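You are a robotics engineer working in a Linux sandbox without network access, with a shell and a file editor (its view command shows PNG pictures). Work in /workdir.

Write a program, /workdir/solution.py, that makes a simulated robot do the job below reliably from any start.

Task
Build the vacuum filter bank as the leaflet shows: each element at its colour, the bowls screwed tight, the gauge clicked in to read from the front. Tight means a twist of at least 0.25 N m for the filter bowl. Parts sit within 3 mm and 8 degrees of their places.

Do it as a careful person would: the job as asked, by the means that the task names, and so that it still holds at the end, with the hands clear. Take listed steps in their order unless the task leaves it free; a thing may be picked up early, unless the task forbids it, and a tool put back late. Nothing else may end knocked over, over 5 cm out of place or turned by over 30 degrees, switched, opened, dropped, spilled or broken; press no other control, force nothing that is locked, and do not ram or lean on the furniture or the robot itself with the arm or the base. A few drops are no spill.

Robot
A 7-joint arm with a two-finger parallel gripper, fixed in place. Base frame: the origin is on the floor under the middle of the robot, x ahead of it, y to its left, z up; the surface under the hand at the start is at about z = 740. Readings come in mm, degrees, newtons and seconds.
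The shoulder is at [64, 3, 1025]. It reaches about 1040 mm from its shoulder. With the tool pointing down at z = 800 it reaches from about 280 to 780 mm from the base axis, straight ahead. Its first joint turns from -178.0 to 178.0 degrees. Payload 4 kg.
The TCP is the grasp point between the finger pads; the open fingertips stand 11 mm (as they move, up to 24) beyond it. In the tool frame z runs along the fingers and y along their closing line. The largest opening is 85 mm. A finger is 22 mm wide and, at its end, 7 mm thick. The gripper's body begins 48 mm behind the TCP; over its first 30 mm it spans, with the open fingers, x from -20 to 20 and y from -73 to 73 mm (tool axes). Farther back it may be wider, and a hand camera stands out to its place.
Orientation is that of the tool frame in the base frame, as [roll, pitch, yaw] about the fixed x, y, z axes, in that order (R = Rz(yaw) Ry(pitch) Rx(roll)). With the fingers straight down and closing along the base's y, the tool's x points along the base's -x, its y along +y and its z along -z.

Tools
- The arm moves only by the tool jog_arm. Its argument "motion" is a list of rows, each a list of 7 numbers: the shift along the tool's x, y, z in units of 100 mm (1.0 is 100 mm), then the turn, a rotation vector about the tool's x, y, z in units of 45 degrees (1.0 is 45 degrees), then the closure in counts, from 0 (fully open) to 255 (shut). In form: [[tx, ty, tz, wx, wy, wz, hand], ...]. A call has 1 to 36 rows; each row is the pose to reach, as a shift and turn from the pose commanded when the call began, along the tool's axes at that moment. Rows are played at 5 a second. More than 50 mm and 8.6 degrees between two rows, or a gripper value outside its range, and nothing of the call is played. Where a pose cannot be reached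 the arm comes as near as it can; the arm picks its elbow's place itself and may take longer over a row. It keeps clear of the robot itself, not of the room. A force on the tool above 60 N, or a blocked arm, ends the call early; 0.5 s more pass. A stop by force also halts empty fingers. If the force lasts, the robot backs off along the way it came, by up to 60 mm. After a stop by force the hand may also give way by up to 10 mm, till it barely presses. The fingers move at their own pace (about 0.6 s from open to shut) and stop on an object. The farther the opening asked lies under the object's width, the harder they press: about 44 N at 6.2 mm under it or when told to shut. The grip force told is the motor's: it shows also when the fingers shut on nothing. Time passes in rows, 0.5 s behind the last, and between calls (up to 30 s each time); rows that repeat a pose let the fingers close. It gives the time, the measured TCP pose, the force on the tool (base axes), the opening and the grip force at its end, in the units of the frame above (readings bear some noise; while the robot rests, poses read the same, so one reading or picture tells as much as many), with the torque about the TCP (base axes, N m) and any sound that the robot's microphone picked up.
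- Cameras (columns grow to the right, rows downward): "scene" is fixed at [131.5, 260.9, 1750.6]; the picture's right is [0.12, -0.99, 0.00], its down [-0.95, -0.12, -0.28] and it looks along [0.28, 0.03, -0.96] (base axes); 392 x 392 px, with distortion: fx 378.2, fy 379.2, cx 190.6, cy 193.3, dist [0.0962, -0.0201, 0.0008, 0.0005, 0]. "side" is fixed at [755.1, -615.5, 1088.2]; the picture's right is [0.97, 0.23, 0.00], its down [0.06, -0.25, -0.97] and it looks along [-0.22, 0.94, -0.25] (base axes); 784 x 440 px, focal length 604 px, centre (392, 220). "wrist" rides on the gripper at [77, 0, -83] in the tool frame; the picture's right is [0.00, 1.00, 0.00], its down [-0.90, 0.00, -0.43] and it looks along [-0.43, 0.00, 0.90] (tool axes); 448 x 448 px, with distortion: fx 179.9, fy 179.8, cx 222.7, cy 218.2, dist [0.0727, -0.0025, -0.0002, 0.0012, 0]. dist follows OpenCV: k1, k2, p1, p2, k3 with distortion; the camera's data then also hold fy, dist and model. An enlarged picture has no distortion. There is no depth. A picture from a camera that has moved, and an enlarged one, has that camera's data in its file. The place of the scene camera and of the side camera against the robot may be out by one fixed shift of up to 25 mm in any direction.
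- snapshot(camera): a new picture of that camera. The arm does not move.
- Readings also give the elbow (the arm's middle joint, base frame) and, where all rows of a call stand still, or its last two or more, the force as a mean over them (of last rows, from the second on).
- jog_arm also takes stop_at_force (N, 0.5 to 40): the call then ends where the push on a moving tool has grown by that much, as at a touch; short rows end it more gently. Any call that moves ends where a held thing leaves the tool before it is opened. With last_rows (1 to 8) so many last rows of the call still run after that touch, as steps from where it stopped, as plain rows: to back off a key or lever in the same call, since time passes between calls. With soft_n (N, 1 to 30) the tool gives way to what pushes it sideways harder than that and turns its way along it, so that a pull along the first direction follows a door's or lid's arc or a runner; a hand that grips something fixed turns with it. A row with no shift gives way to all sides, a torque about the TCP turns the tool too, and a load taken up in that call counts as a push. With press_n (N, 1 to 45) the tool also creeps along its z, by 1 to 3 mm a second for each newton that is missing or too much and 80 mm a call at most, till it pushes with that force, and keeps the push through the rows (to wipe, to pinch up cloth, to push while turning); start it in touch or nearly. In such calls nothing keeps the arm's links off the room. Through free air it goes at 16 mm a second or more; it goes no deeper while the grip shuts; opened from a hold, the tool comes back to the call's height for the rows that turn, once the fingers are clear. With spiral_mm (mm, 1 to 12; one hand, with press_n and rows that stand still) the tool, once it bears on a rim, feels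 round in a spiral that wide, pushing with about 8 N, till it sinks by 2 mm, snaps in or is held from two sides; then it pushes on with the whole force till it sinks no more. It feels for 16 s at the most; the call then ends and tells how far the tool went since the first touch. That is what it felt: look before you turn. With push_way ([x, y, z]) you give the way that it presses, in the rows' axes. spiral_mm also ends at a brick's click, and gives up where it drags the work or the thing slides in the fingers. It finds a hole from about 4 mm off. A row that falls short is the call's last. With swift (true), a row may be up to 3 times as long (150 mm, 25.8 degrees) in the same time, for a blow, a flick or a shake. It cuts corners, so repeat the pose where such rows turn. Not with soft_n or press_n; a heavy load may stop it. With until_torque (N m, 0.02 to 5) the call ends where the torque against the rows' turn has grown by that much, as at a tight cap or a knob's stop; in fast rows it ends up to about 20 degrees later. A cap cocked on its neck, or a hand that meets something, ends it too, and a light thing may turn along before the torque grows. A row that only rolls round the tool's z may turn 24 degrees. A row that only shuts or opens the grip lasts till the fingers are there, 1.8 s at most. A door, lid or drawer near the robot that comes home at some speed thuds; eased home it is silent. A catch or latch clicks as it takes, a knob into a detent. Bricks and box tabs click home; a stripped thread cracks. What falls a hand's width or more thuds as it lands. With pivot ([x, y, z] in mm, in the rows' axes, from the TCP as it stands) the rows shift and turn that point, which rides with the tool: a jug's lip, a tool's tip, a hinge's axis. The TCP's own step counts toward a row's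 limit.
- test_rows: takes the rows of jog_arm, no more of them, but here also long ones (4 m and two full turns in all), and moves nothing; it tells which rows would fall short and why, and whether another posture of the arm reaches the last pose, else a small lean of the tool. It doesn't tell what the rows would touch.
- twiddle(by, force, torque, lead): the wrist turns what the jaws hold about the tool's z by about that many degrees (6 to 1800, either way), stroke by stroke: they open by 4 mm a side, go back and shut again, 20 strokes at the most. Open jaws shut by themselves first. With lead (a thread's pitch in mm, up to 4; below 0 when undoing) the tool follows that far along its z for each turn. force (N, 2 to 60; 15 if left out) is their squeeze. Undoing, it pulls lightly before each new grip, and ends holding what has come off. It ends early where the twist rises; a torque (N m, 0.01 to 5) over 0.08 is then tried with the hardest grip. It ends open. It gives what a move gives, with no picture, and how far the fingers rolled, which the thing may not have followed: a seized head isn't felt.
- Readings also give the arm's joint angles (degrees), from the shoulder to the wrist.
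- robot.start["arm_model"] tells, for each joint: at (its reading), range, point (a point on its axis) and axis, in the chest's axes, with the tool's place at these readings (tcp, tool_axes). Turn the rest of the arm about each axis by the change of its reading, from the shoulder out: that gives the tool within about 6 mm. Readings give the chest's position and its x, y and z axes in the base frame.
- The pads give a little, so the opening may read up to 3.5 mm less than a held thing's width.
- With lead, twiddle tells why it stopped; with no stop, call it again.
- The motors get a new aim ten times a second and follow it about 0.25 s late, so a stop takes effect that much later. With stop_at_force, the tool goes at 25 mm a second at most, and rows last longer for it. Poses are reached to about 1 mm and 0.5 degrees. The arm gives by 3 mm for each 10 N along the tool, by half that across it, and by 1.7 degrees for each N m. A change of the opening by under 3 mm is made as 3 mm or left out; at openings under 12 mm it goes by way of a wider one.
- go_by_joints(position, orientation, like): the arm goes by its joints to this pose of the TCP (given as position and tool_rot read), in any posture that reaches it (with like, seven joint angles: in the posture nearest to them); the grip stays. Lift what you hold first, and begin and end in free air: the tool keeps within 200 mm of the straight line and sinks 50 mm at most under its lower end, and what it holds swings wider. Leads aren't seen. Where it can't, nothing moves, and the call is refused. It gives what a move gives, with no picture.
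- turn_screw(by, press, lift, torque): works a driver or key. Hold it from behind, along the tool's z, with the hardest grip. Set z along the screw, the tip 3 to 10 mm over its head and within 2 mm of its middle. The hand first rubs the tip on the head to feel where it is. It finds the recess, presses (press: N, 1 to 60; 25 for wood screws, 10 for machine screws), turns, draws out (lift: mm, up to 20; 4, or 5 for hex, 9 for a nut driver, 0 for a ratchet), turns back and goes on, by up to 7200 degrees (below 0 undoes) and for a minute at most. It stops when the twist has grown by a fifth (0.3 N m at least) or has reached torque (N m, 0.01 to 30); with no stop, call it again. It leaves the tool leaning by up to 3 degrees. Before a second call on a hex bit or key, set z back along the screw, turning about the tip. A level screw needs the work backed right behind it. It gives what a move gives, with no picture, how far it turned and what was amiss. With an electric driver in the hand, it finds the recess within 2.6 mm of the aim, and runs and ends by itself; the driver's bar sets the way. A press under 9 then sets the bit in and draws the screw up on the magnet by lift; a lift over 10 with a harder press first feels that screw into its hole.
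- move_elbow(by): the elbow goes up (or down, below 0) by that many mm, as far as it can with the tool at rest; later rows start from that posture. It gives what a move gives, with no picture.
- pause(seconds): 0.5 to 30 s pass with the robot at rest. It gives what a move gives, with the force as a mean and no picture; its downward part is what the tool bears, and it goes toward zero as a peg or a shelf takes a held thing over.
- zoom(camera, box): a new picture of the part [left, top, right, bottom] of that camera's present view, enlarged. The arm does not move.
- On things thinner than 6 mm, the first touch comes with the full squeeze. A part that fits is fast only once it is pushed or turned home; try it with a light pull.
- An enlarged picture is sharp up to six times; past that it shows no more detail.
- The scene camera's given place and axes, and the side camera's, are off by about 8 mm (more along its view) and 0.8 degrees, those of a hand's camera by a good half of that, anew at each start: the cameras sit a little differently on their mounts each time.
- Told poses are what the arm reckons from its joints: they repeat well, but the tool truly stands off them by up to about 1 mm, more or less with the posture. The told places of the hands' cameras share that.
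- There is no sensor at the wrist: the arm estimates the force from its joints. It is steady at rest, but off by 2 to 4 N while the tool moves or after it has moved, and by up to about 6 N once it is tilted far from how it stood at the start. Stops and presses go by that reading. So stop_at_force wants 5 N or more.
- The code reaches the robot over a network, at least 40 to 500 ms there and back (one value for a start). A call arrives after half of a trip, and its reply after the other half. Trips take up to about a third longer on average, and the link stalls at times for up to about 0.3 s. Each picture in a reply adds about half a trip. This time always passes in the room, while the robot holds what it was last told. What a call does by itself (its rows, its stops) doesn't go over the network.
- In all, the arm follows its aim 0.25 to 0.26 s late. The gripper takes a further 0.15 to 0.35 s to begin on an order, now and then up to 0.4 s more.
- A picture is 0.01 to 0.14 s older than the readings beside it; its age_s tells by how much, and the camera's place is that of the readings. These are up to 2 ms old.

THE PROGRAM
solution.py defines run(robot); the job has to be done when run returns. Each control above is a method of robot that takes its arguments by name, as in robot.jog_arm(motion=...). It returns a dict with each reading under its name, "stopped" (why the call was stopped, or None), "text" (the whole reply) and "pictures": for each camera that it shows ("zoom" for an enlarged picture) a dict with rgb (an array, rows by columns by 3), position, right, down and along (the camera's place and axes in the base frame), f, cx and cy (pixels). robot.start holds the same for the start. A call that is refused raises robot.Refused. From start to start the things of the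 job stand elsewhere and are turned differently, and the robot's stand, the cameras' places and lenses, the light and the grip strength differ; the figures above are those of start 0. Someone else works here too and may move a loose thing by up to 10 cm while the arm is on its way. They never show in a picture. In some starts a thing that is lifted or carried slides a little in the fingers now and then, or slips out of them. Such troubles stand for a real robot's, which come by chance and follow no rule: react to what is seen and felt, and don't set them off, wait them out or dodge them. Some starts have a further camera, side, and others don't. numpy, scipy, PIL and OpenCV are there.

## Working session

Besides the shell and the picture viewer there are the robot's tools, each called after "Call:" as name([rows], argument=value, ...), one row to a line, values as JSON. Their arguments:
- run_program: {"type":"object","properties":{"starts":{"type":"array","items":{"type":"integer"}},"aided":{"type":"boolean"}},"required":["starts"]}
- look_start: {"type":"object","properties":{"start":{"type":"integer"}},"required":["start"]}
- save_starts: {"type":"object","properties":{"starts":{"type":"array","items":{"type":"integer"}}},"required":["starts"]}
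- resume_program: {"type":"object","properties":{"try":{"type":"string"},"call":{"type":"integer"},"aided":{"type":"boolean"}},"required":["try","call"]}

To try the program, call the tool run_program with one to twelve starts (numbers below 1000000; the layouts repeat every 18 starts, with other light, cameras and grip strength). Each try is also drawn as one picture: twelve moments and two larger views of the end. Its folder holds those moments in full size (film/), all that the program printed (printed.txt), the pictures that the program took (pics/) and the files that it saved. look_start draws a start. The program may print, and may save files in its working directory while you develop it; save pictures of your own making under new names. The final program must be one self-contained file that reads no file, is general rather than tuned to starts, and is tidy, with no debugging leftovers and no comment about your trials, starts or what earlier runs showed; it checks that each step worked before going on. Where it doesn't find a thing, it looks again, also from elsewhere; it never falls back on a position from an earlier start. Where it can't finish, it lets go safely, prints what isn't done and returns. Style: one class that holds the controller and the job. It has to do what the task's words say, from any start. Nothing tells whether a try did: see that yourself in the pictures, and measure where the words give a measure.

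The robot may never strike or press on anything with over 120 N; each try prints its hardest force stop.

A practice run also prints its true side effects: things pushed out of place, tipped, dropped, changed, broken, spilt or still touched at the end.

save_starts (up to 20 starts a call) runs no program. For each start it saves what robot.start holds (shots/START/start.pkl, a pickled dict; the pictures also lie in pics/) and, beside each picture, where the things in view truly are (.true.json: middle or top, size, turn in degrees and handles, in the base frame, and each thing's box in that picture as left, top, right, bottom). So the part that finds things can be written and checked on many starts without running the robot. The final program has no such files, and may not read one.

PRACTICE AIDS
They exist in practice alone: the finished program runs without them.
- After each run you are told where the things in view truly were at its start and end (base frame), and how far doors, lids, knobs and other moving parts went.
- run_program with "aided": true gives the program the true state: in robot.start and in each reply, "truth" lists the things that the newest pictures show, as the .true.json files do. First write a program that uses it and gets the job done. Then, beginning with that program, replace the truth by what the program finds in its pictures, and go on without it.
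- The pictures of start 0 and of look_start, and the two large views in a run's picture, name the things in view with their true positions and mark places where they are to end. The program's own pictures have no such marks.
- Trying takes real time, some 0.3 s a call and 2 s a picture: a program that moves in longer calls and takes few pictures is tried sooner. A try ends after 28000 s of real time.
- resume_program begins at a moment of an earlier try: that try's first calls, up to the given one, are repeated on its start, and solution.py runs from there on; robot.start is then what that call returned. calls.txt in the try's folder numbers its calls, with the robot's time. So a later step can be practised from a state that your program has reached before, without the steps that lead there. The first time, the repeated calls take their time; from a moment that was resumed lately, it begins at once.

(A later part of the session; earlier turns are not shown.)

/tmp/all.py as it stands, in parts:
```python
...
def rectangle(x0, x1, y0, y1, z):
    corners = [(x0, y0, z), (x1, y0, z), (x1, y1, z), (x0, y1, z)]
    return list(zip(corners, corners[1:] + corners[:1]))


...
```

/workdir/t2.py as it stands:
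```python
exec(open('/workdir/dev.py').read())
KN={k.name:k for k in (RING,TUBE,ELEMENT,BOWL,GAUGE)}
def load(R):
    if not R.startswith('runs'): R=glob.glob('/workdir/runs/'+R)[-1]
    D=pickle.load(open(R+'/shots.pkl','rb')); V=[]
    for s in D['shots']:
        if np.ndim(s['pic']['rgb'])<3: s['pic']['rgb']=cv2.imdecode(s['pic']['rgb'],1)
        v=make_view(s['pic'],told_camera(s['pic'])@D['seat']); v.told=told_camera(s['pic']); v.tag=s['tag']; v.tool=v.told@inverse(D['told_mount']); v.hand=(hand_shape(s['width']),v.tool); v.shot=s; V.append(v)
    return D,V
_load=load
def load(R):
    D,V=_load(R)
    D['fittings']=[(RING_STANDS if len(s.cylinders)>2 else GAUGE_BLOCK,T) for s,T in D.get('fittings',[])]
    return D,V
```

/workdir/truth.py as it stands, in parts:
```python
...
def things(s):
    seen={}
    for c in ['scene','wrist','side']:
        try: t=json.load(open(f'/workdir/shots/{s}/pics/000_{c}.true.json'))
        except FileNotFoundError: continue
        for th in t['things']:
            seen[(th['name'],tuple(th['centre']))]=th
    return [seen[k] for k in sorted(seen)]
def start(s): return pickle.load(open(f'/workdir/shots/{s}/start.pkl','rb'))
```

```bash
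cd /workdir && cat src/85_fit.py src/90_run.py
```

```text
    # ------------------------------------------------------------ fitting parts

    def move_manifold(self, T):
        """Take a new pose for the manifold; the parts on it go along."""
        for part in self.parts:
            if part.placed:
                part.pose = T @ inverse(self.manifold) @ part.pose
        self.manifold = T

    def in_view(self, view, but=None):
        """The hand, what it holds and the parts, as they may hide things in a view."""
        held = [(self.held.kind.shape, view.tool @ self.held.in_hand)] if self.held else []
        return [view.hand] + held + self.standing(but)

    def track_manifold(self, view):
        """Refine the manifold's pose by a close view."""
        blockers = self.in_view(view)
        T = fit(MANIFOLD, self.manifold, [view], (2, 2, 1.5, 0.01, 0.01, 0.5), (4, 3, 2, 1.5, 1, 0.7, 0.6), lambda _: blockers)
        match = match_edges(MANIFOLD, T, view, blockers, 0.6)
        support = 0.0 if match is None else float(np.mean(match.weights))
        self.manifold_lost = support < 0.55
        if self.manifold_lost:
            raise RuntimeError("the manifold is not where it was")
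        self.move_manifold(T)
        return support

    def regain_manifold(self):
        """Find the manifold anew, near where it stood."""
        for lean, spin in (((0, 0), 0), ((0, -20), 60), ((0, -20), -60)):
            view = self.look(apply(self.manifold, (0, 0, BAR_TOP)), 480.0, 330.0, lean, spin)
            T = find_manifold(view, 0.4)
            if T is not None:
                self.move_manifold(T)
                self.track_manifold(self.look(apply(T, (0, 0, BAR_TOP)), 290.0, 240.0))
                return
        raise RuntimeError("the manifold is not to be seen")

    def measure(self, part, view):
        """The pose of a part on the manifold, as a view shows it; None if it is not at its seat."""
        kind, blockers = part.kind, self.in_view(view, but=part) + [(MANIFOLD, self.manifold)] * (part.kind is RING)
        home = self.manifold @ seat_of(kind, part.station)
        poses = [fit(kind.shape, shift(z=rise) @ home, [view], (0.3, 0.3, 3, 2, 2, 0.01), (1.5, 1, 0.7, 0.5), lambda _: blockers)
                 for rise in (0, 2.5, 5)]
        supports = [edge_support(kind.shape, T, view, blockers, 0.5) for T in poses]
        T = poses[int(np.argmax(supports - np.array([0, 0.04, 0.04])))]
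        off = twist_of(inverse(home) @ T)[0]
        seated = max(supports) > 0.38 and np.hypot(*off[:2]) < 2.0 and abs(off[2]) < 2.2
        return T if seated and angle_between(T[:3, 2], UP) < 5.0 else None

    def inspect(self, part):
        """Look at a part that the hand has just let go of; tells whether it is at its seat."""
        view = self.zoom(middle_of(part.kind, part.pose), HOLD_VIEW)
        self.track_manifold(view)
        return self.measure(part, view) is not None

    def line_up(self, station):
        """Bring the held part over its seat, by sight; gives the tool pose that has it home."""
        part, kind = self.held, self.held.kind
        seat, lift = seat_of(kind, station), shift(z=kind.hover - kind.seat)
        tool = self.seating(part, part.grip, part.in_hand, seat)
        if tool is None:
            raise RuntimeError(f"no room to put the {kind.name} in")
        self.travel(shift(z=max(kind.hover, CARRY_Z - TABLE_Z) - kind.seat) @ tool)
        for _ in range(4):
            view = self.zoom(apply(self.tool, middle_of(kind, part.in_hand)), HOLD_VIEW)
            self.check_hold(view)
            self.track_manifold(view)
            home, held = self.manifold @ seat, view.tool @ part.in_hand
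            if kind is ELEMENT:
                home = shift(*self.tube_offset(station, view)) @ home
            if kind is not GAUGE:
                home = home @ turn(z=heading((inverse(home) @ held)[:3, 0]))
            off, swing = twist_of(inverse(lift @ home) @ held)
            if np.hypot(*off[:2]) < 3.0 and np.linalg.norm(swing) < 1.5 and abs(off[2]) < 5.0:
                return shift(*(home[:3, 3] - held[:3, 3])) @ self.tool
            self.move(lift @ home @ inverse(part.in_hand))
        raise RuntimeError(f"the {kind.name} does not keep its place in the hand")

    def tube_offset(self, station, view):
        """How far the top of a station's core tube, which has some play, stands off the spigot's axis."""
        tube = self.fitted(TUBE, station)
        T = self.measure(tube, view)
        if T is None:
            self.forget(tube)
            raise RuntimeError("the core tube is not on its spigot")
        return (apply(T, TUBE.height * UP) - apply(self.manifold, (SEATS[station], 0, 0)))[:2]

    def lower(self, tool):
        """Lower the held part over or into its mate, searching for the hole where it lands on the rim."""
        kind = self.held.kind
        rim = kind.entry - kind.seat

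        def height():
            return self.tool[2, 3] - tool[2, 3]

        def sink(force):
            return self.feel(shift(z=-2.5 - height()) @ self.tool, force, 2.0)

        self.move(shift(z=kind.hover - kind.seat - 5.0) @ tool)
        if self.feel(shift(z=rim + 5.0) @ tool, step=5.0):
            raise RuntimeError(f"the {kind.name} met something over its seat")
        for count, offset in enumerate(PECKS if kind is ELEMENT else PECKS[:2]):
            if count:
                self.move(shift(*offset, rim + 3.5) @ tool)
            sink(6.0)
            if kind.lands < height() < rim - 5.0:
                sink(12.0)
            elif height() > kind.lands and kind is not ELEMENT:
                self.play([self.tool] * 2, press_n=5.0, spiral_mm=4.0)
                if kind.lands < height() < rim - 2.0:
                    sink(8.0)
            if height() <= kind.lands:
                return
            if height() < rim - 1.0:
                self.move(shift(z=rim + 3.5 - height()) @ self.tool, step=10.0)
        raise RuntimeError(f"the {kind.name} does not go in")

    def ease_off(self):
        """Stop leaning on what the tool has pushed."""
        if self.reply["force"][2] > 5.0:
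            self.play([shift(z=GIVE * self.reply["force"][2]) @ self.tool] * 2)

    def press(self, part, opening, force, spin):
        """Push a part home with the tips of the fingers on two sides of its top."""
        top = apply(part.pose, part.kind.height * UP)
        tool = shift(*top) @ shift(z=tip_reach(opening)) @ turn(z=spin) @ POINT_DOWN
        self.opening = opening
        self.move(shift(z=45.0) @ tool)
        self.move(shift(z=24.0) @ tool)
        self.feel(shift(z=-2.0 - GIVE * force) @ tool, force, 2.5)
        self.ease_off()
        self.move(shift(z=50.0) @ tool)

    def fit_ring(self, tool, station):
        """Let the ring down over its boss and press it onto the shoulder."""
        ring = self.held
        self.move(shift(z=RING.hover - RING.seat - 5.0) @ tool)
        self.feel(shift(z=ring.grip.short) @ tool, step=3.5)
        self.let_go(station)
        for spin in heading(self.tool[:3, 0]) + np.array([0.0, -90.0 * np.sign(stance(self.arm, self.tool)[5])]):
            self.press(ring, RING_PRESS_OPENING, 10.0, spin)
            if self.inspect(ring):
                return True
        return False

    def fit_loosely(self, tool, station):
        """Slip a core tube or a filter element on."""
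        part = self.held
        self.lower(tool)
        self.ease_off()
        self.let_go(station)
        return self.inspect(part)

    def regrip(self, bowl, spin, turned):
        """Open, roll the hand back to a spin and take the bowl anew, where it stands after turning that far."""
        height = BOWL.bites[0][0] - BOWL.bites[0][1] + tip_reach(BOWL.width)
        height += THREAD_PITCH * max(THREAD_TURN - turned, 0.0) / 360
        bearing, wrist = stance(self.arm, bowl.pose)[0], self.reply["joint angles"][6]
        now = wrist + wrap(stance(self.arm, self.tool)[5] - wrist)
        way = [shift(*apply(bowl.pose, height * UP)) @ turn(z=bearing + angle) @ POINT_DOWN
               for angle in np.linspace(now, spin, 2 + int(abs(spin - now) / 22.0))]
        self.set_jaws(BOWL.width + JAW_PLAY)
        if self.play(way + way[-1:], swift=True):
            raise RuntimeError("the hand cannot roll back round the bowl")
        self.set_jaws(BOWL.width - SQUEEZE)

    def twist(self, bowl, by, step):
        """Turn the gripped bowl clockwise, pressing it down so that the manifold stays put.

        Gives how far it turned and whether the twist stopped it.
        """
        start, centre = self.tool, bowl.pose[:3, 3]
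        way = [shift(*centre) @ turn(z=-angle) @ shift(*-centre) @ start
               for angle in np.linspace(0, by, 1 + math.ceil(by / step))[1:]]
        stop = self.play(way, press_n=BOWL_PRESS, until_torque=BOWL_TORQUE)
        if stop and "torque" not in stop:
            raise RuntimeError(f"the hand cannot turn the bowl ({stop})")
        return (heading(start[:3, 0]) - heading(self.tool[:3, 0]) + 30.0) % 360.0 - 30.0, bool(stop)

    def screw_down(self, bowl):
        """Screw a bowl on, slowly toward the end, till it twice withstands the twist.

        Gives how far it turned, or None if it does not come tight.
        """
        turned, left, held_firm = 0.0, 0.0, False
        while turned < THREAD_TURN + 2 * STROKE:
            if left < 30.0:
                self.regrip(bowl, STROKE / 2, turned)
                left = STROKE
            elif held_firm:
                self.set_jaws(BOWL.width + 4.0)
                self.set_jaws(BOWL.width - SQUEEZE)
            easy = THREAD_TURN - 100.0 - turned
            by, step = (min(left, easy), 8.0) if easy > 20.0 and not held_firm else (min(left, 100.0), 3.0)
            angle, stopped = self.twist(bowl, by, step)
            if stopped and held_firm and angle < 12.0:
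                return turned
            turned, left, held_firm = turned + angle, left - angle, stopped
        return None

    def fit_bowl(self, tool, station):
        """Set the bowl on its thread and screw it tight; one that jams early is taken off again."""
        bowl = self.held
        self.lower(tool)
        self.ease_off()
        self.leave(station)
        self.around = BOWL.width + JAW_PLAY
        turned = self.screw_down(bowl)
        if turned is not None and turned < THREAD_TURN - 360.0:
            self.note(self.robot.twiddle(by=-(turned + 360.0), force=40.0, lead=-THREAD_PITCH))
            if self.width < BOWL.width + 2.0:
                bowl.placed, bowl.station, self.held, self.around = False, None, bowl, None
                raise RuntimeError("the filter bowl has jammed on its thread")
            return False
        self.set_jaws(BOWL.width + JAW_PLAY)
        self.move(shift(z=55.0) @ self.tool, step=12.0)
        self.around = None
        return turned is not None

    def fit_gauge(self, tool, station):
        """Push the gauge's stem into the socket till it clicks."""
        gauge, self.heard = self.held, ""
        self.lower(tool)
        self.feel(shift(z=-2.5 - GIVE * CLICK_FORCE) @ self.tool, CLICK_FORCE, 1.0)
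        self.ease_off()
        self.let_go(station)
        if not self.clicked():
            self.press(gauge, GAUGE_PRESS_OPENING, 38.0, heading(self.tool[:3, 0]))
        return self.clicked() and self.inspect(gauge)

    def clicked(self):
        return "snap" in self.heard or "click" in self.heard

    # ------------------------------------------------------------ the whole job

    def fitted(self, kind, station):
        return next((part for part in self.parts if part.placed and part.kind is kind and part.station == station), None)

    def open_seats(self):
        """The seats still to fill, as (kind, station), in the leaflet's order."""
        return [(kind, station) for kind in KINDS for station in ([SOCKET] if kind is GAUGE else range(len(STATIONS)))
                if not self.fitted(kind, station)]

    def candidates(self, kind, station):
        """The loose parts that suit a seat, the handiest first."""
        return sorted((part for part in self.parts if not part.placed and part.kind is kind and part.station in (None, station)),
                      key=lambda part: (part.mishaps, part.pose[2, 2] < 0.99))

    def seek(self, kind, station):
        """A loose part for a seat; where none is known, look for it, at last with all loose things forgotten."""
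        for self.thorough in (False, True):
            if not self.candidates(kind, station):
                if self.thorough:
                    self.parts = [part for part in self.parts if part.placed]
                self.survey(KINDS if self.thorough else [kind], self.last_seen)
        self.thorough = False
        if not self.candidates(kind, station):
            raise RuntimeError(f"no {kind.name} is to be seen")
        return self.candidates(kind, station)[0]

    def fetch(self, kind, station):
        """Get a part for a seat into the hand, along its axis; one that lies or is far off is set up first."""
        if self.held and (all(self.held is not part for part in self.candidates(kind, station)) or self.held.mishaps > 1 or not self.held.grip.direct):
            self.set_down()
        part = self.held
        for _ in range(4):
            if self.held:
                return
            part = part or self.seek(kind, station)
            part.mishaps += 1
            self.pick(part, seat_of(kind, station))
            part.mishaps = 0
            if not part.grip.direct:
                part = self.set_down()
        if not self.held:
            raise RuntimeError(f"the {kind.name} does not come to stand within reach")

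    def install(self, kind, station):
        if self.manifold_lost:
            self.regain_manifold()
        self.fetch(kind, station)
        part = self.held
        part.mishaps += 1
        fitter = self.fit_ring if kind is RING else self.fit_bowl if kind is BOWL else self.fit_gauge if kind is GAUGE else self.fit_loosely
        if not fitter(self.line_up(station), station):
            self.forget(part)
            raise RuntimeError(f"the {kind.name} is not home")

    def recover(self):
        """After a step has failed: draw the hand back, and straighten the arm where it could not reach."""
        cramped = "out of reach" in self.reply["text"]
        if self.around is not None:
            opening, self.around = self.around, None
            self.set_jaws(opening)
            self.play(pace([self.tool, self.tool @ shift(z=-60.0)], 12.0))
        rise = CARRY_Z - apply(self.tool, self.bulk()[:, :3])[:, 2].min()
        if rise > 1.0:
            self.play(pace([self.tool, within_reach(self.arm, shift(z=rise) @ self.tool)], 12.0))
        if cramped:
            self.unfold()

    def persist(self, step, *arguments):
        """Try a step once; if it fails, say why and get ready to try again.  Tells whether it worked."""
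        try:
            step(*arguments)
            return True
        except (RuntimeError, self.robot.Refused) as trouble:
            print(f"trouble: {trouble}")
        try:
            self.recover()
        except (RuntimeError, self.robot.Refused) as trouble:
            print(f"trouble in backing off: {trouble}")
        return False

    def review(self):
        """Look over the finished bank; what is not at its seat counts as not done."""
        for part in [part for part in self.parts if part.placed and part.kind in (BOWL, GAUGE)]:
            for lean in ((0, -20), (25, -10), (-25, -10)):
                view = self.look(middle_of(part.kind, part.pose), HOLD_VIEW, 220.0, lean)
                self.track_manifold(view)
                T = self.measure(part, view)
                if T is not None and part.kind is GAUGE:
                    T = read_dial(T, view)
                if T is not None and abs(heading((inverse(self.manifold) @ T)[:3, 0])) < 8.0:
                    break
            else:
                self.forget(part)

    def build(self):
        """Do the job; gives the seats that are left open."""
        for step in (self.unfold, self.locate_manifold, self.calibrate_camera, self.calibrate_jaws, self.locate_leaflet):
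            if not any(self.persist(step) for _ in range(3)):
                return self.open_seats()
        self.persist(self.survey, KINDS)
        failures = collections.Counter()
        while self.open_seats():
            kind = self.open_seats()[0][0]
            station = min((station for other, station in self.open_seats() if other is kind),
                          key=lambda station: failures[kind.name, station] // 3)
            if failures[kind.name, station] >= PATIENCE:
                return self.open_seats()
            self.persist(self.install, kind, station)
            failures[kind.name, station] += 1
        self.persist(self.review)
        return self.open_seats()

    def finish(self):
        """Put down what the hand still holds, and take it clear of the work."""
        if self.held and not self.persist(self.set_down) and self.held:
            self.persist(self.drop_off)
        self.persist(lambda: self.move(within_reach(self.arm, shift(z=max(SAFE_Z - 100.0 - self.tool[2, 3], 1.0)) @ self.tool)))

    def drop_off(self):
        """Let the held part down on whatever is under it."""
        self.feel(shift(z=TABLE_Z - self.tool[2, 3]) @ self.tool, 6.0, 3.0)
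        self.let_go()


def run(robot):
    builder = FilterBankBuilder(robot)
    undone = builder.build()
    builder.finish()
    for kind, station in undone:
        print(f"not done: the {kind.name}" + ("" if kind is GAUGE else f" of station {station + 1}"))
    if not undone:
        print("the filter bank is built")
```

```bash
cd /workdir && for s in 1 5 6 10 16; do echo "--- $s"; grep "TROUBLE\|unfold\|set_down\|skipped" runs/040_start$s/log.txt | cut -c1-220; tail -1 runs/040_start$s/log.txt | cut -c1-100; done; ls runs/040_start7; cat dev.py | head -60; cat show.py truth.py
```

```text
--- 1
[   0 c0 #-1] unfold
[ 110 c32 #14] unfold
[ 792 c303 #88] set_down filter bowl
[ 958 c367 #100] unfold
[1150 c443 #114] unfold
[1168 c451 #117] measure filter bowl 2 True 0.53 [0.0, -0.1, 0.4] [-0.2, -0.1, 0.0]
--- 5
[   0 c0 #-1] unfold
[ 620 c250 #79] set_down filter element
[ 983 c388 #97] !! TROUBLE in install : the filter bowl is not where it was
[1018 c402 #102] set_down filter bowl
[1189 c466 #110] set_down vacuum gauge
[1208 c474 #112] unfold
[1270 c506 #122] measure vacuum gauge 3 True 0.69 [-0.0, -0.0, 0.7] [-0.1, -0.5, 0.0]
--- 6
[   0 c0 #-1] unfold
[ 613 c228 #74] set_down filter element
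[ 737 c275 #86] !! TROUBLE in install : the jaws did not shut on the filter bowl
[ 757 c285 #88] set_down filter bowl
[1088 c400 #103] set_down filter bowl
[1299 c483 #118]    q [-39, 24, -87, 110, 38, 54, -36] [27, 418, 1020, 1, -20, 0]
--- 10
[   0 c0 #-1] unfold
[  75 c22 #9] unfold
[1093 c415 #99] unfold
[1108 c423 #102] measure vacuum gauge 3 True 0.78 [-0.0, 0.0, -1.0] [-0.3, -0.6, 0.0]
--- 16
[   0 c0 #-1] unfold
[1098 c396 #99] unfold
[1118 c406 #103] measure vacuum gauge 3 True 0.77 [-0.0, 0.0, -0.6] [-0.4, -0.4, -0.0]
calls.txt
ck_112.pkl
ck_177.pkl
ck_259.pkl
ck_311.pkl
film
film.png
log.txt
pics
printed.txt
shots.pkl
solution.py
import pickle,glob,sys
from scipy.optimize import least_squares
open('/tmp/all.py','w').write(''.join(open(f).read() for f in sorted(glob.glob('/workdir/src/[0-9]*.py'))))
exec(compile(open('/tmp/all.py').read(),'/tmp/all.py','exec'))
def overlay(view,items,scale=2):
    im=cv2.resize(np.clip(view.rgb*(150/np.percentile(view.rgb,85)),0,255).astype(np.uint8),None,fx=scale,fy=scale,interpolation=cv2.INTER_CUBIC)
    for shape,T in items:
        P,Tn,vis=outline(shape,apply(inverse(T),view.camera[:3,3]))
        for u in project(view,apply(T,P[vis])):
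            if np.abs(u).max()<5000: cv2.circle(im,tuple(int(round(x)) for x in (u+0.5)*scale-0.5),1,(255,0,255),-1)
    return im
def save(path,ims,cols):
    h=max(i.shape[0] for i in ims); w=max(i.shape[1] for i in ims); rows=(len(ims)+cols-1)//cols
    W=np.zeros((h*rows,w*cols,3),np.uint8)
    for k,i in enumerate(ims): W[h*(k//cols):h*(k//cols)+i.shape[0],w*(k%cols):w*(k%cols)+i.shape[1]]=i
    cv2.imwrite(path,W[...,::-1])
def dimfit(views,build,par,free,reaches,verbose=True):
    """par: dict; build(par)->list of (shape,T,view indices); camera correction in par c0..c5"""
    told=[v.told for v in views]
    def cam(p,i): return told[i]@shift(p['c0'],p['c1'],p['c2'])@turn(p['c3'],p['c4'],p['c5'])
    for reach in reaches:
        obs=[]
        for i,v in enumerate(views): v.camera=cam(par,i)
        for k,(shape,T,idx) in enumerate(build(par)):
            for i in idx:
                v=views[i]; eye=apply(inverse(T),v.camera[:3,3]); P,Tn,vis=outline(shape,eye)
                px,n=edge_normals(v,apply(T,P),Tn@T[:3,:3].T); vis&=inside(v,px,8)
                if vis.sum()<3: continue
                ppm=v.focal[0]/np.linalg.norm(eye)
                off,w=nearest_edges(v,px[vis],n[vis],max(2,reach*ppm))
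                obs.append((k,i,vis,px[vis]+off[:,None]*n[vis],n[vis],w/ppm))
        def res(x):
            p=dict(par); p.update(zip(free,x)); B=build(p); out=[]
            for k,i,vis,tg,n,w in obs:
                shape,T,_=B[k]; c=cam(p,i); P,_,_=outline(shape,apply(inverse(T),c[:3,3]))
                out.append(((project(views[i],apply(T,P[vis]),c)-tg)*n).sum(1)*w)
            return np.concatenate(out+[0.003*(x-x0)])
        x0=np.array([par[f] for f in free],float)
        r=least_squares(lambda d:res(x0+d),0*x0,loss='cauchy',f_scale=max(0.12,reach/4),max_nfev=8); par.update(zip(free,x0+np.clip(r.x,-reach,reach)))
        if verbose: print(reach,'med',np.median(np.abs(r.fun)).round(3))
    for i,v in enumerate(views): v.camera=cam(par,i)
    return par
# show.py RUN cols n n n...   overlays what was known at the next shot
exec(open('/workdir/t2.py').read())
D,V=load(sys.argv[1]); ims=[]
for a in sys.argv[3:]:
    n=int(a.rstrip('r')); v=V[n]; s=V[min(n+1,len(V)-1)].shot; items=[]
    if not a.endswith('r'):
        items=[(KN[k].shape,T) for k,T,_ in s['parts']]+D.get('leaflet',[])
        if s['manifold'] is not None: items.append((MANIFOLD,s['manifold']))
    im=overlay(v,items,1); cv2.putText(im,'%d %s'%(n,v.tag),(4,16),0,0.55,(255,255,0),2); ims.append(im)
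save('/workdir/v/a.png',ims,int(sys.argv[2]))
import json,pickle
def things(s):
    seen={}
    for c in ['scene','wrist','side']:
        try: t=json.load(open(f'/workdir/shots/{s}/pics/000_{c}.true.json'))
        except FileNotFoundError: continue
        for th in t['things']:
            seen[(th['name'],tuple(th['centre']))]=th
    return [seen[k] for k in sorted(seen)]
def start(s): return pickle.load(open(f'/workdir/shots/{s}/start.pkl','rb'))
```

```bash
cd /workdir && python3 - <<'X'
import json,glob,numpy as np
for s in range(18):
    f=glob.glob('shots/%d/pics/*scene.true.json'%s)
    d=json.load(open(f[0]))
    if s==0: print(json.dumps(d)[:1500])
X
```

```text
{"time_s": 0.0, "things": [{"name": "filter manifold", "centre": [506.0, 237.0, 770.0], "size": [292.0, 112.0, 61.0], "yaw": -49.0, "tilt": 0, "foot_top_z": [740.0, 801.0], "box": [165, 129, 272, 215]}, {"name": "seal ring", "centre": [161.0, 450.0, 760.0], "size": [52.0, 52.0, 5.0], "yaw": 135.0, "tilt": 0, "foot_top_z": [758.0, 763.0], "box": [109, 279, 131, 302]}, {"name": "core tube", "centre": [108.0, 366.0, 765.0], "size": [16.0, 16.0, 50.0], "yaw": -77.0, "tilt": 0, "foot_top_z": [740.0, 790.0], "box": [146, 314, 155, 321]}, {"name": "white filter element", "centre": [408.0, 395.0, 769.0], "size": [33.0, 33.0, 42.0], "yaw": -43.0, "tilt": 0, "foot_top_z": [748.0, 790.0], "box": [149, 188, 163, 204]}, {"name": "seal ring", "centre": [221.0, 390.0, 760.0], "size": [52.0, 52.0, 5.0], "yaw": 135.0, "tilt": 0, "foot_top_z": [758.0, 763.0], "box": [137, 258, 158, 279]}, {"name": "core tube", "centre": [292.0, 401.0, 773.0], "size": [16.0, 16.0, 50.0], "yaw": -47.0, "tilt": 0, "foot_top_z": [748.0, 798.0], "box": [143, 234, 152, 243]}, {"name": "yellow filter element", "centre": [251.0, 578.0, 769.0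], "size": [33.0, 33.0, 42.0], "yaw": 135.0, "tilt": 0, "foot_top_z": [748.0, 790.0], "box": [66, 239, 84, 255]}, {"name": "seal ring", "centre": [281.0, 330.0, 760.0], "size": [52.0, 52.0, 5.0], "yaw": 135.0, "tilt": 0, "foot_top_z": [758.0, 763.0], "box": [165, 237, 185, 258]}, {"name": "core tube", "centre": [419.0, 134.0, 765.0], "size": [16.0, 16.0, 50.0], "yaw": -105.0, "tilt
```

```bash
cd /workdir && cat > maps.py <<'X'
exec(open('/workdir/truth.py').read())
import numpy as np,cv2,math,sys
ims=[]
for s in range(18):
    im=np.full((400,330,3),255,np.uint8)
    P=lambda x,y:(int(60+x*0.27),int(230-y*0.27))
    cv2.circle(im,P(60,0),int(690*.27),(200,200,200),1); cv2.circle(im,P(60,0),int(300*.27),(200,200,200),1); cv2.circle(im,P(60,0),4,(0,0,0),-1)
    for t in things(s):
        x,y,z=t['centre']; n=t['name']; sx,sy,sz=t['size']
        col=(0,0,255) if 'ring' in n else (120,120,120) if 'tube' in n else (0,170,0) if 'element' in n else (255,0,0) if 'bowl' in n else (255,0,255) if 'gauge' in n else (0,0,0)
        if col==(0,0,0):
            box=cv2.boxPoints(((x,y),(sx,sy),t['yaw'])); cv2.polylines(im,[np.array([P(*p) for p in box])],True,col,1)
            if 'manifold' in n:
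                a=math.radians(t['yaw']); cv2.circle(im,P(x+130*math.cos(a),y+130*math.sin(a)),3,(255,0,255),1)
        else: cv2.circle(im,P(x,y),int(max(2,sx*.135)),col,-1 if t['tilt']<5 else 1)
    cv2.putText(im,str(s),(4,20),0,0.7,(0,0,0),2); cv2.rectangle(im,(0,0),(329,399),(0,0,0),1); ims.append(im)
cv2.imwrite('v/maps.png',np.vstack([np.hstack(ims[k:k+6]) for k in (0,6,12)]))
print(sorted({t['name'] for s in range(18) for t in things(s)}))
X
python3 maps.py
```

```text
['core tube', 'filter bowl', 'filter manifold', 'green filter element', 'leaflet', 'parts board', 'seal ring', 'vacuum gauge', 'white filter element', 'yellow filter element']
```

View /workdir/v/maps.png

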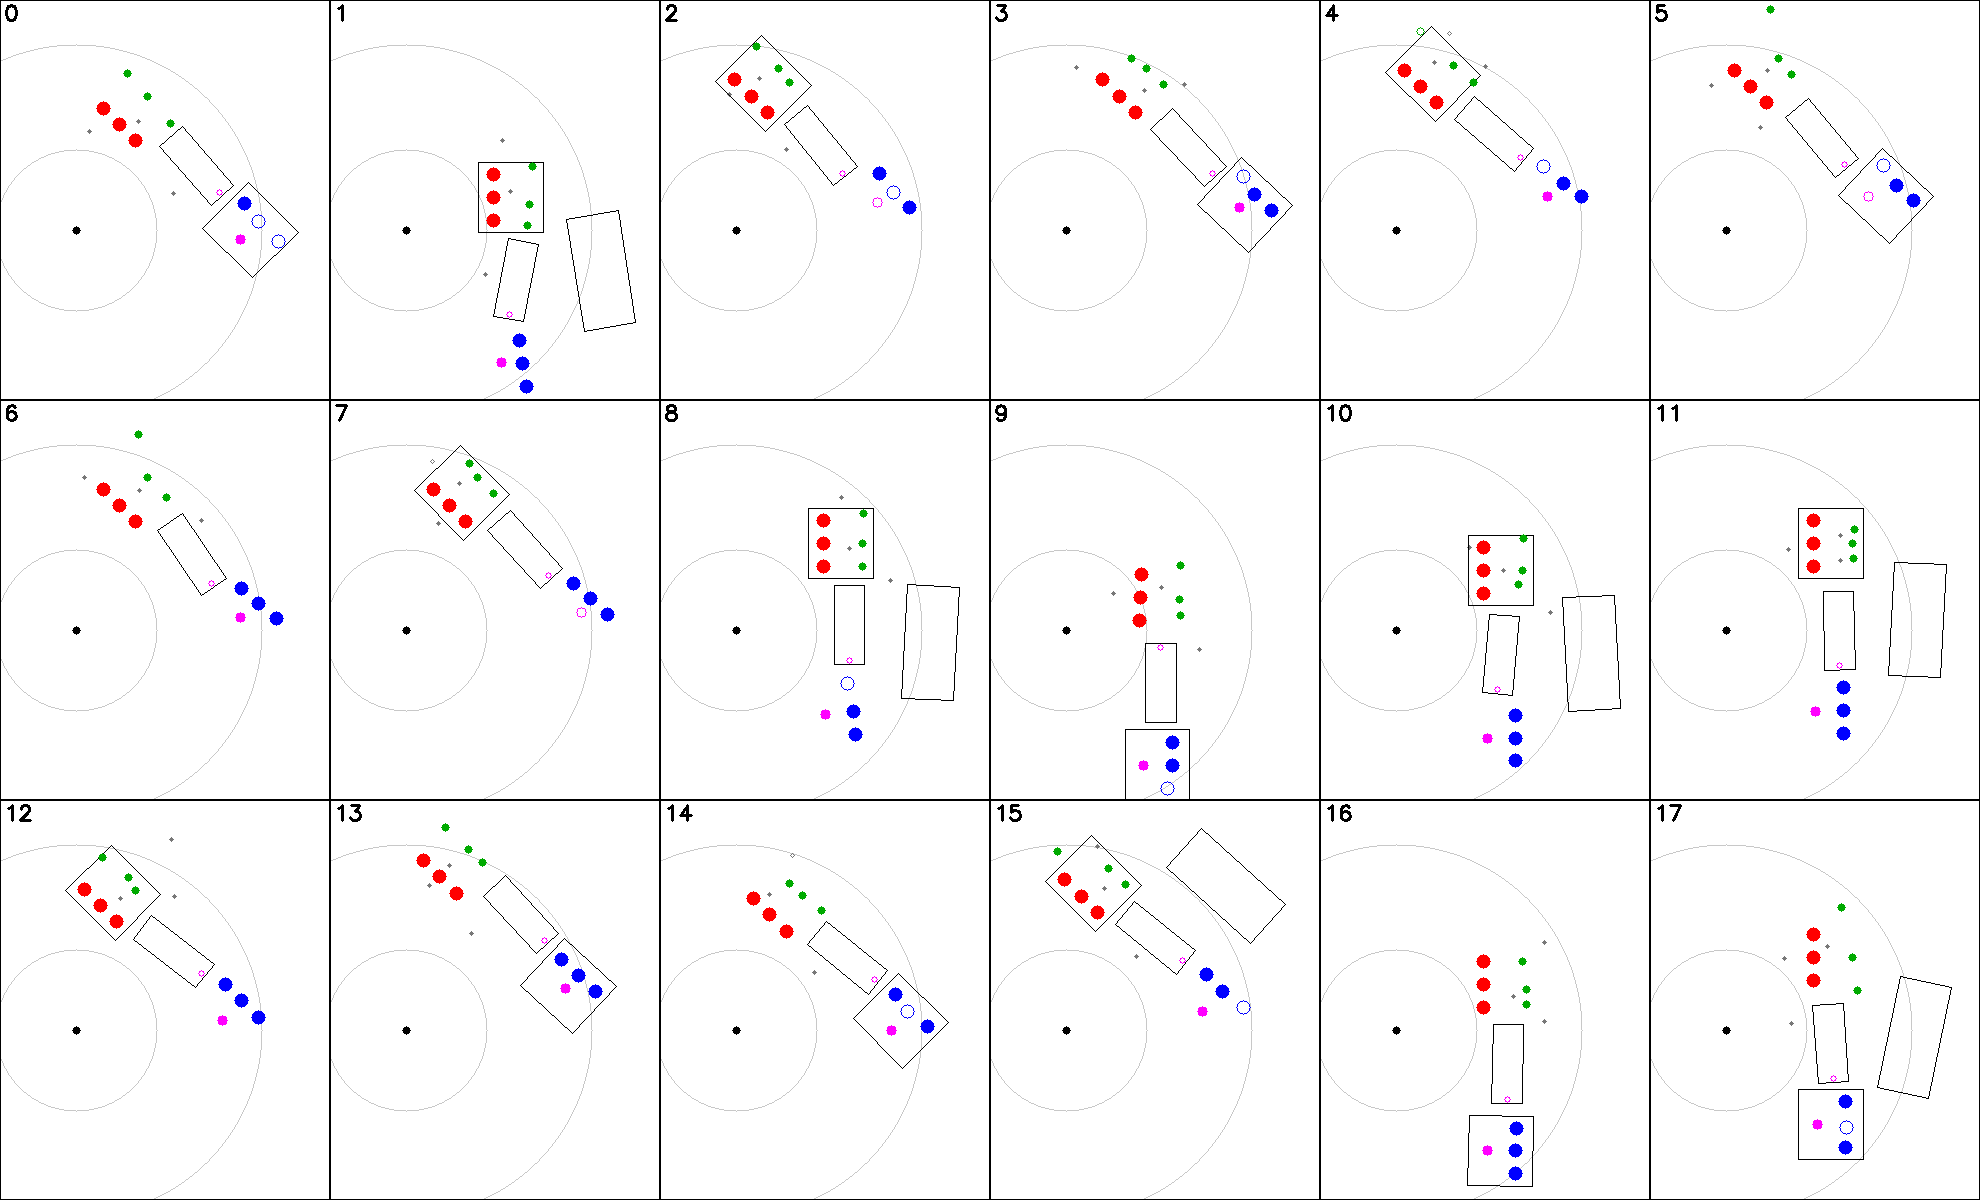

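```bash
cd /workdir && for s in 2 4 12; do echo "--- $s"; head -8 runs/040_start$s/log.txt | cut -c1-260; head -5 runs/040_start$s/calls.txt | cut -c1-300; done; python3 - <<'X'
exec(open('/workdir/truth.py').read())
for s in range(18):
    st=start(s); print(s,st['position'],st['tool_rot'],st['joint angles'],st['chest position'], st['pictures']['scene']['position'])
X
```

```text
--- 2
[   0 c0 #-1] unfold
[   2 c2 #-1] !! TROUBLE in unfold : it found no way there; nothing moved
[   2 c2 #-1] print: trouble: it found no way there; nothing moved
[   2 c2 #-1] unfold
[   3 c4 #-1] !! TROUBLE in unfold : it found no way there; nothing moved
[   3 c4 #-1] print: trouble: it found no way there; nothing moved
[   3 c4 #-1] unfold
[   4 c6 #-1] !! TROUBLE in unfold : it found no way there; nothing moved
1 1.8 s jog_arm
2 2.9 s jog_arm
3 3.9 s jog_arm
4 5.4 s jog_arm
--- 4
[   0 c0 #-1] unfold
[   2 c2 #-1] !! TROUBLE in unfold : it found no way there; nothing moved
[   2 c2 #-1] print: trouble: it found no way there; nothing moved
[   2 c2 #-1] unfold
[   3 c4 #-1] !! TROUBLE in unfold : it found no way there; nothing moved
[   3 c4 #-1] print: trouble: it found no way there; nothing moved
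[   3 c4 #-1] unfold
[   4 c6 #-1] !! TROUBLE in unfold : it found no way there; nothing moved
1 1.6 s jog_arm
2 2.6 s jog_arm
3 3.6 s jog_arm
4 5.0 s jog_arm
--- 12
[   0 c0 #-1] unfold
[   2 c2 #-1] !! TROUBLE in unfold : it found no way there; nothing moved
[   2 c2 #-1] print: trouble: it found no way there; nothing moved
[   2 c2 #-1] unfold
[   3 c4 #-1] !! TROUBLE in unfold : it found no way there; nothing moved
[   3 c4 #-1] print: trouble: it found no way there; nothing moved
[   3 c4 #-1] unfold
[   4 c6 #-1] !! TROUBLE in unfold : it found no way there; nothing moved
1 1.8 s jog_arm
2 2.8 s jog_arm
3 3.7 s jog_arm
4 5.1 s jog_arm
0 [459.9, -17.1, 1054.6] [-180.0, 0.1, 180.0] [124.4, -44.0, 80.8, 91.7, 43.5, 95.0, 137.8] [0.0, -0.1, 1024.8] [ 131.5  260.9 1750.6]
1 [447.2, -28.8, 1032.7] [180.0, 0.0, 180.0] [121.1, -45.4, 79.7, 96.9, 44.6, 92.4, 136.7] [0.2, 0.1, 1024.8] [ 715.5 -128.5 1811.5]
2 [57.0, 456.0, 990.7] [-180.0, 0.0, 180.0] [88.5, 22.8, -2.5, 88.2, 1.0, 69.0, 88.9] [-0.1, -0.1, 1024.7] [ 171.3  296.5 1819.9]
3 [440.9, 129.9, 1063.2] [179.9, 0.0, 179.9] [-24.5, 23.9, -63.9, 87.0, 21.5, 82.4, 139.7] [-0.1, -0.1, 1025.0] [ 233.8   30.3 2127.2]
4 [26.0, 458.6, 1016.4] [-179.8, 0.0, 179.9] [93.3, 22.2, -1.2, 84.1, 0.5, 73.8, 85.4] [-0.1, 0.2, 1024.8] [ 606.1  385.5 1796.8]
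5 [457.0, 93.5, 1098.1] [-179.9, 0.1, 179.9] [-31.2, 26.5, -71.0, 80.5, 25.1, 90.1, 142.3] [0.1, 0.1, 1024.7] [ 143.3  311.5 1825.1]
6 [383.0, 200.5, 1077.7] [-179.9, 0.1, 179.9] [6.3, 11.9, -31.7, 89.2, 6.4, 80.7, 141.4] [-0.2, -0.1, 1024.7] [ 153.9  358.  1781.1]
7 [127.1, 441.9, 997.6] [-180.0, 0.0, 180.0] [77.9, 21.4, -4.7, 89.1, 1.8, 69.6, 97.1] [-0.1, -0.1, 1024.8] [ 398.1  105.7 1800.3]
8 [469.2, 48.8, 1054.2] [180.0, 0.0, 180.0] [-33.1, 24.2, -59.2, 86.7, 20.8, 81.0, 152.9] [0.1, -0.2, 1025.0] [ 570.8   41.2 1822.1]
9 [266.3, -325.9, 1076.4] [179.9, 0.0, 180.0] [-56.4, 10.4, 1.8, 89.3, -0.3, 80.4, -121.8] [0.0, 0.0, 1024.9] [ 684.2 -180.6 1773.3]
10 [448.3, 104.2, 1047.0] [179.9, 0.1, 180.0] [-33.9, 42.2, -92.6, 89.5, 42.3, 92.0, 122.2] [-0.1, -0.1, 1024.8] [ 507.4 -410.5 1743.7]
11 [451.6, 301.8, 993.1] [-180.0, -0.1, -180.0] [31.0, 28.2, -10.4, 79.7, 5.1, 72.6, 138.3] [0.0, -0.0, 1024.7] [ 525.4  -45.8 1808.3]
12 [44.0, 473.2, 998.3] [180.0, 0.0, -180.0] [91.7, 24.6, 0.0, 83.8, 0.0, 71.6, 88.2] [0.1, -0.1, 1024.8] [ 154.5  295.9 1770.1]
13 [435.5, 240.5, 993.3] [180.0, 0.0, -180.0] [14.7, 23.6, -25.9, 89.2, 10.7, 69.6, 137.6] [-0.0, -0.1, 1024.8] [ 334.9  183.1 1783.9]
14 [540.8, 46.3, 1005.9] [180.0, -0.1, -180.0] [-24.9, 35.3, -53.6, 79.5, 28.2, 79.3, 151.2] [0.0, 0.1, 1024.7] [ 182.5  354.8 1765.8]
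15 [338.4, 312.1, 990.8] [179.9, 0.0, -180.0] [47.5, 17.9, -0.7, 95.5, 0.2, 66.5, 131.8] [-0.1, 0.0, 1024.7] [ 258.4  136.3 1836.8]
16 [303.1, -321.1, 1075.4] [180.0, 0.0, -179.9] [-52.4, 12.7, 0.8, 86.6, -0.2, 80.8, -126.7] [-0.1, -0.1, 1024.8] [ 243.3  146.9 1769.1]
17 [538.0, -78.4, 1024.9] [-180.0, 0.0, -179.9] [15.9, 28.2, 41.4, 79.2, -18.5, 79.4, -154.5] [0.1, 0.1, 1024.8] [ 614.3   89.7 1859.3]
```

```bash
cd /workdir && grep -v "confirm\|track\| hold \|ref moved\|print:\|twist by" runs/040_start7/log.txt | cut -c1-230 | head -60
```

```text
[   0 c0 #-1] unfold
[  71 c18 #7] seat [2.6, -0.3, 7.5] [-0.1, 0.2, -0.3] manifold [502.0, 297.8, 739.4] [0.1, -0.0, -47.5]
[  74 c20 #8] jaws 0.16
[  79 c22 #9] leaflet [(array([647., 476.]), -43)]
[ 113 c32 #14] examine seal ring [221. 461. 758.] -> ([220.9, 461.5, 760.5], 'tilt', 0.0, 0.85, None, False)
[ 124 c36 #16] examine seal ring [161. 521. 759.] -> ([160.7, 521.5, 760.5], 'tilt', 0.0, 0.89, None, False)
[ 134 c40 #18] examine seal ring [278. 402. 755.] -> ([280.8, 401.3, 760.5], 'tilt', 0.0, 0.89, None, False)
[ 147 c44 #20] examine core tube [257. 544. 771.] -> ([256.7, 544.2, 773.0], 'tilt', 0.0, 0.65, None, False)
[ 153 c45 #20]    q [7, 27, -45, 126, -12, 32, 34] [65, 335, 878, 24, -9, 8]
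[ 157 c48 #22] examine core tube [179. 393. 764.] -> ([178.7, 393.1, 765.0], 'tilt', 0.0, 0.62, None, False)
[ 163 c50 #23] examine core tube [274. 516. 772.] -> None
[ 174 c54 #25] examine filter element [295. 617. 770.] -> ([295.3, 617.8, 769.0], 'tilt', 0.0, 0.8, 1, False)
[ 184 c58 #27] examine filter element [324. 565. 769.] -> ([323.9, 564.6, 769.0], 'tilt', 0.0, 0.79, 2, False)
[ 195 c62 #29] examine filter element [389. 502. 770.] -> ([384.2, 504.3, 769.0], 'tilt', 0.0, 0.76, 0, False)
[ 213 c66 #31] examine filter bowl [742. 114. 786.] -> ([742.1, 115.1, 782.2], 'tilt', 0.0, 0.64, None, False)
[ 224 c70 #33] examine filter bowl [801.  60. 780.] -> ([804.9, 57.9, 782.2], 'tilt', 0.0, 0.67, None, False)
[ 234 c74 #35] examine filter bowl [681. 169. 779.] -> ([679.5, 172.7, 782.2], 'tilt', 0.0, 0.61, None, False)
[ 268 c84 #40] examine core tube [250. 659. 756.] -> None
[ 317 c94 #45] examine core tube [116. 523. 756.] -> None
[ 327 c98 #47] examine core tube [ 22. 437. 747.] -> None
[ 334 c99 #47]    q [-22, 49, -78, 125, 40, 39, -19] [50, 345, 871, 23, -9, 8]
[ 334 c100 #48] unfold
[ 346 c104 #49] examine core tube [283. 356. 756.] -> None
[ 353 c105 #49]    q [-26, 47, -88, 136, 33, 52, -15] [56, 197, 876, 21, 5, 15]
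[ 353 c106 #50] unfold
[ 366 c109 #50]    ! [89.2, 193.7, 894.6] F [0.5, 1.0, 0.4] w 40.4 out of reach, approached as far as the arm can: row 11 (row 11: the arm would meet the robot's body; short by 13.0 mm and 1.0 degrees)
[ 366 c109 #50] !! TROUBLE in survey : a move ended early (out of reach)
[ 367 c110 #50] unfold
[ 370 c111 #50]    ! [89.2, 194.1, 972.4] F [-0.7, -0.7, -0.3] w 40.4 out of reach, approached as far as the arm can: row 4 (row 4: the arm would meet the robot's body; short by 20.0 mm and 0.0 degrees)
[ 374 c112 #50] checkpoint 112 seal ring
[ 374 c112 #50] == install seal ring 0
[ 374 c112 #50] grip seal ring at [221. 461. 758.] stance [74, 497, 778, -31, 9, -16] lean 0.0 w 9.0 True 0.2s
[ 418 c131 #54]    ! [432.4, 372.7, 797.1] F [-1.2, -1.2, 2.1] w 43.6 stopped in row 15: TOUCH
[ 420 c133 #55] measure seal ring 0 True 0.58 [0.3, 0.2, -0.6] [-1.7, -1.0, 0.0]
[ 420 c133 #55] == install seal ring 1
[ 420 c133 #55] grip seal ring at [161. 522. 758.] stance [83, 533, 778, -32, 3, -6] lean 0.0 w 9.0 True 0.2s
[ 471 c153 #59]    ! [484.8, 315.7, 797.0] F [-0.1, -0.5, 1.7] w 43.6 stopped in row 15: TOUCH
[ 472 c155 #60] measure seal ring 1 True 0.61 [0.2, 0.2, 0.2] [-1.9, -1.5, 0.0]
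[ 472 c155 #60] == install seal ring 2
[ 472 c155 #60] grip seal ring at [281. 401. 758.] stance [57, 467, 778, 30, 10, 18] lean 0.0 w 9.0 True 0.3s
[ 522 c177 #65] measure seal ring 2 True 0.55 [-0.1, -0.1, -1.3] [1.6, -0.2, 0.0]
[ 522 c177 #65] checkpoint 177 core tube
[ 522 c177 #65] == install core tube 0
[ 522 c177 #65] grip core tube at [257. 544. 748.] stance [70, 579, 799, 0, 0, 2] lean 0 w 16.0 True 0.3s
[ 558 c191 #69] lower core tube calls 3 at [0.1, -0.4, 0.2]
[ 562 c194 #70] measure core tube 0 True 0.68 [0.0, 0.1, 0.5] [-0.1, 0.7, -0.0]
[ 562 c194 #70] == install core tube 1
[ 562 c194 #70] grip core tube at [179. 393. 740.] stance [73, 411, 791, 0, 0, 0] lean 0 w 16.0 True 0.3s
[ 599 c209 #74] lower core tube calls 3 at [0.7, -0.4, 0.3]
[ 604 c212 #75] measure core tube 1 True 0.77 [0.1, 0.1, 0.3] [0.2, 0.9, -0.0]
[ 604 c212 #75] == install core tube 2
[ 625 c220 #79] examine core tube [274. 516. 772.] -> None
[ 633 c224 #81] examine core tube [164. 623. 748.] -> ([158.4, 623.2, 746.7], 'tilt', 89.8, 0.58, None, False)
[ 633 c224 #81] survey: boards [(True, array([268., 508.])), (False, array([705.,  75.]))] lacking [0, 0, 0, 0, 1]
[ 633 c224 #81] grip core tube at [138. 638. 747.] stance [82, 637, 769, -13, 7, 61] lean 75 w 16.0 False 0.5s
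[ 652 c231 #83] set_down core tube
[ 679 c241 #86] examine core tube [593. 110. 773.] -> ([592.9, 108.8, 773.0], 'tilt', 0.0, 0.71, None, False)
[ 679 c241 #86] grip core tube at [593. 109. 748.] stance [12, 544, 799, 0, 0, 5] lean 0 w 16.0 True 0.2s
[ 714 c255 #90] lower core tube calls 3 at [0.2, 0.6, 0.5]
[ 720 c259 #91] measure core tube 2 True 0.75 [-0.1, 0.3, -0.3] [-0.1, -0.5, 0.0]
```

```bash
cd /workdir && python3 show.py 040_start7 3 11 12 13 31r 36 37 && python3 - <<'X'
exec(open('/workdir/truth.py').read())
for s in range(18):
    for t in things(s):
        if 'gauge' in t['name'] : print(s,t['centre'],t['tilt'],t['yaw'],t['foot_top_z'],t['size'])
X
```

```text
0 [670.0, -37.0, 768.0] 0 -45.0 [751.0, 786.0] [40.0, 40.0, 35.0]
1 [413.0, -490.0, 765.0] 0 -61.0 [748.0, 783.0] [40.0, 40.0, 35.0]
2 [582.0, 103.0, 762.0] 50 -4.0 [733.0, 791.0] [40.0, 40.0, 35.0]
3 [700.0, 85.0, 765.0] 0 -31.0 [748.0, 783.0] [40.0, 40.0, 35.0]
4 [622.0, 123.0, 765.0] 0 -79.0 [748.0, 783.0] [40.0, 40.0, 35.0]
5 [587.0, 123.0, 768.0] 92 50.0 [744.0, 791.0] [40.0, 40.0, 35.0]
6 [669.0, 48.0, 765.0] 0 -143.0 [748.0, 783.0] [40.0, 40.0, 35.0]
7 [708.0, 65.0, 768.0] 92 -42.0 [740.0, 795.0] [40.0, 40.0, 35.0]
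8 [389.0, -314.0, 768.0] 0 -83.0 [751.0, 786.0] [40.0, 40.0, 35.0]
9 [348.0, -500.0, 768.0] 0 -90.0 [751.0, 786.0] [40.0, 40.0, 35.0]
10 [398.0, -400.0, 768.0] 0 -90.0 [751.0, 786.0] [40.0, 40.0, 35.0]
11 [390.0, -301.0, 768.0] 0 -89.0 [751.0, 786.0] [40.0, 40.0, 35.0]
12 [600.0, 34.0, 768.0] 0 -45.0 [751.0, 786.0] [40.0, 40.0, 35.0]
13 [649.0, 153.0, 765.0] 0 -146.0 [748.0, 783.0] [40.0, 40.0, 35.0]
14 [635.0, -1.0, 768.0] 0 -45.0 [751.0, 786.0] [40.0, 40.0, 35.0]
15 [564.0, 69.0, 768.0] 0 -45.0 [751.0, 786.0] [40.0, 40.0, 35.0]
16 [398.0, -446.0, 768.0] 0 -91.0 [751.0, 786.0] [40.0, 40.0, 35.0]
17 [398.0, -350.0, 768.0] 0 -90.0 [751.0, 786.0] [40.0, 40.0, 35.0]
```

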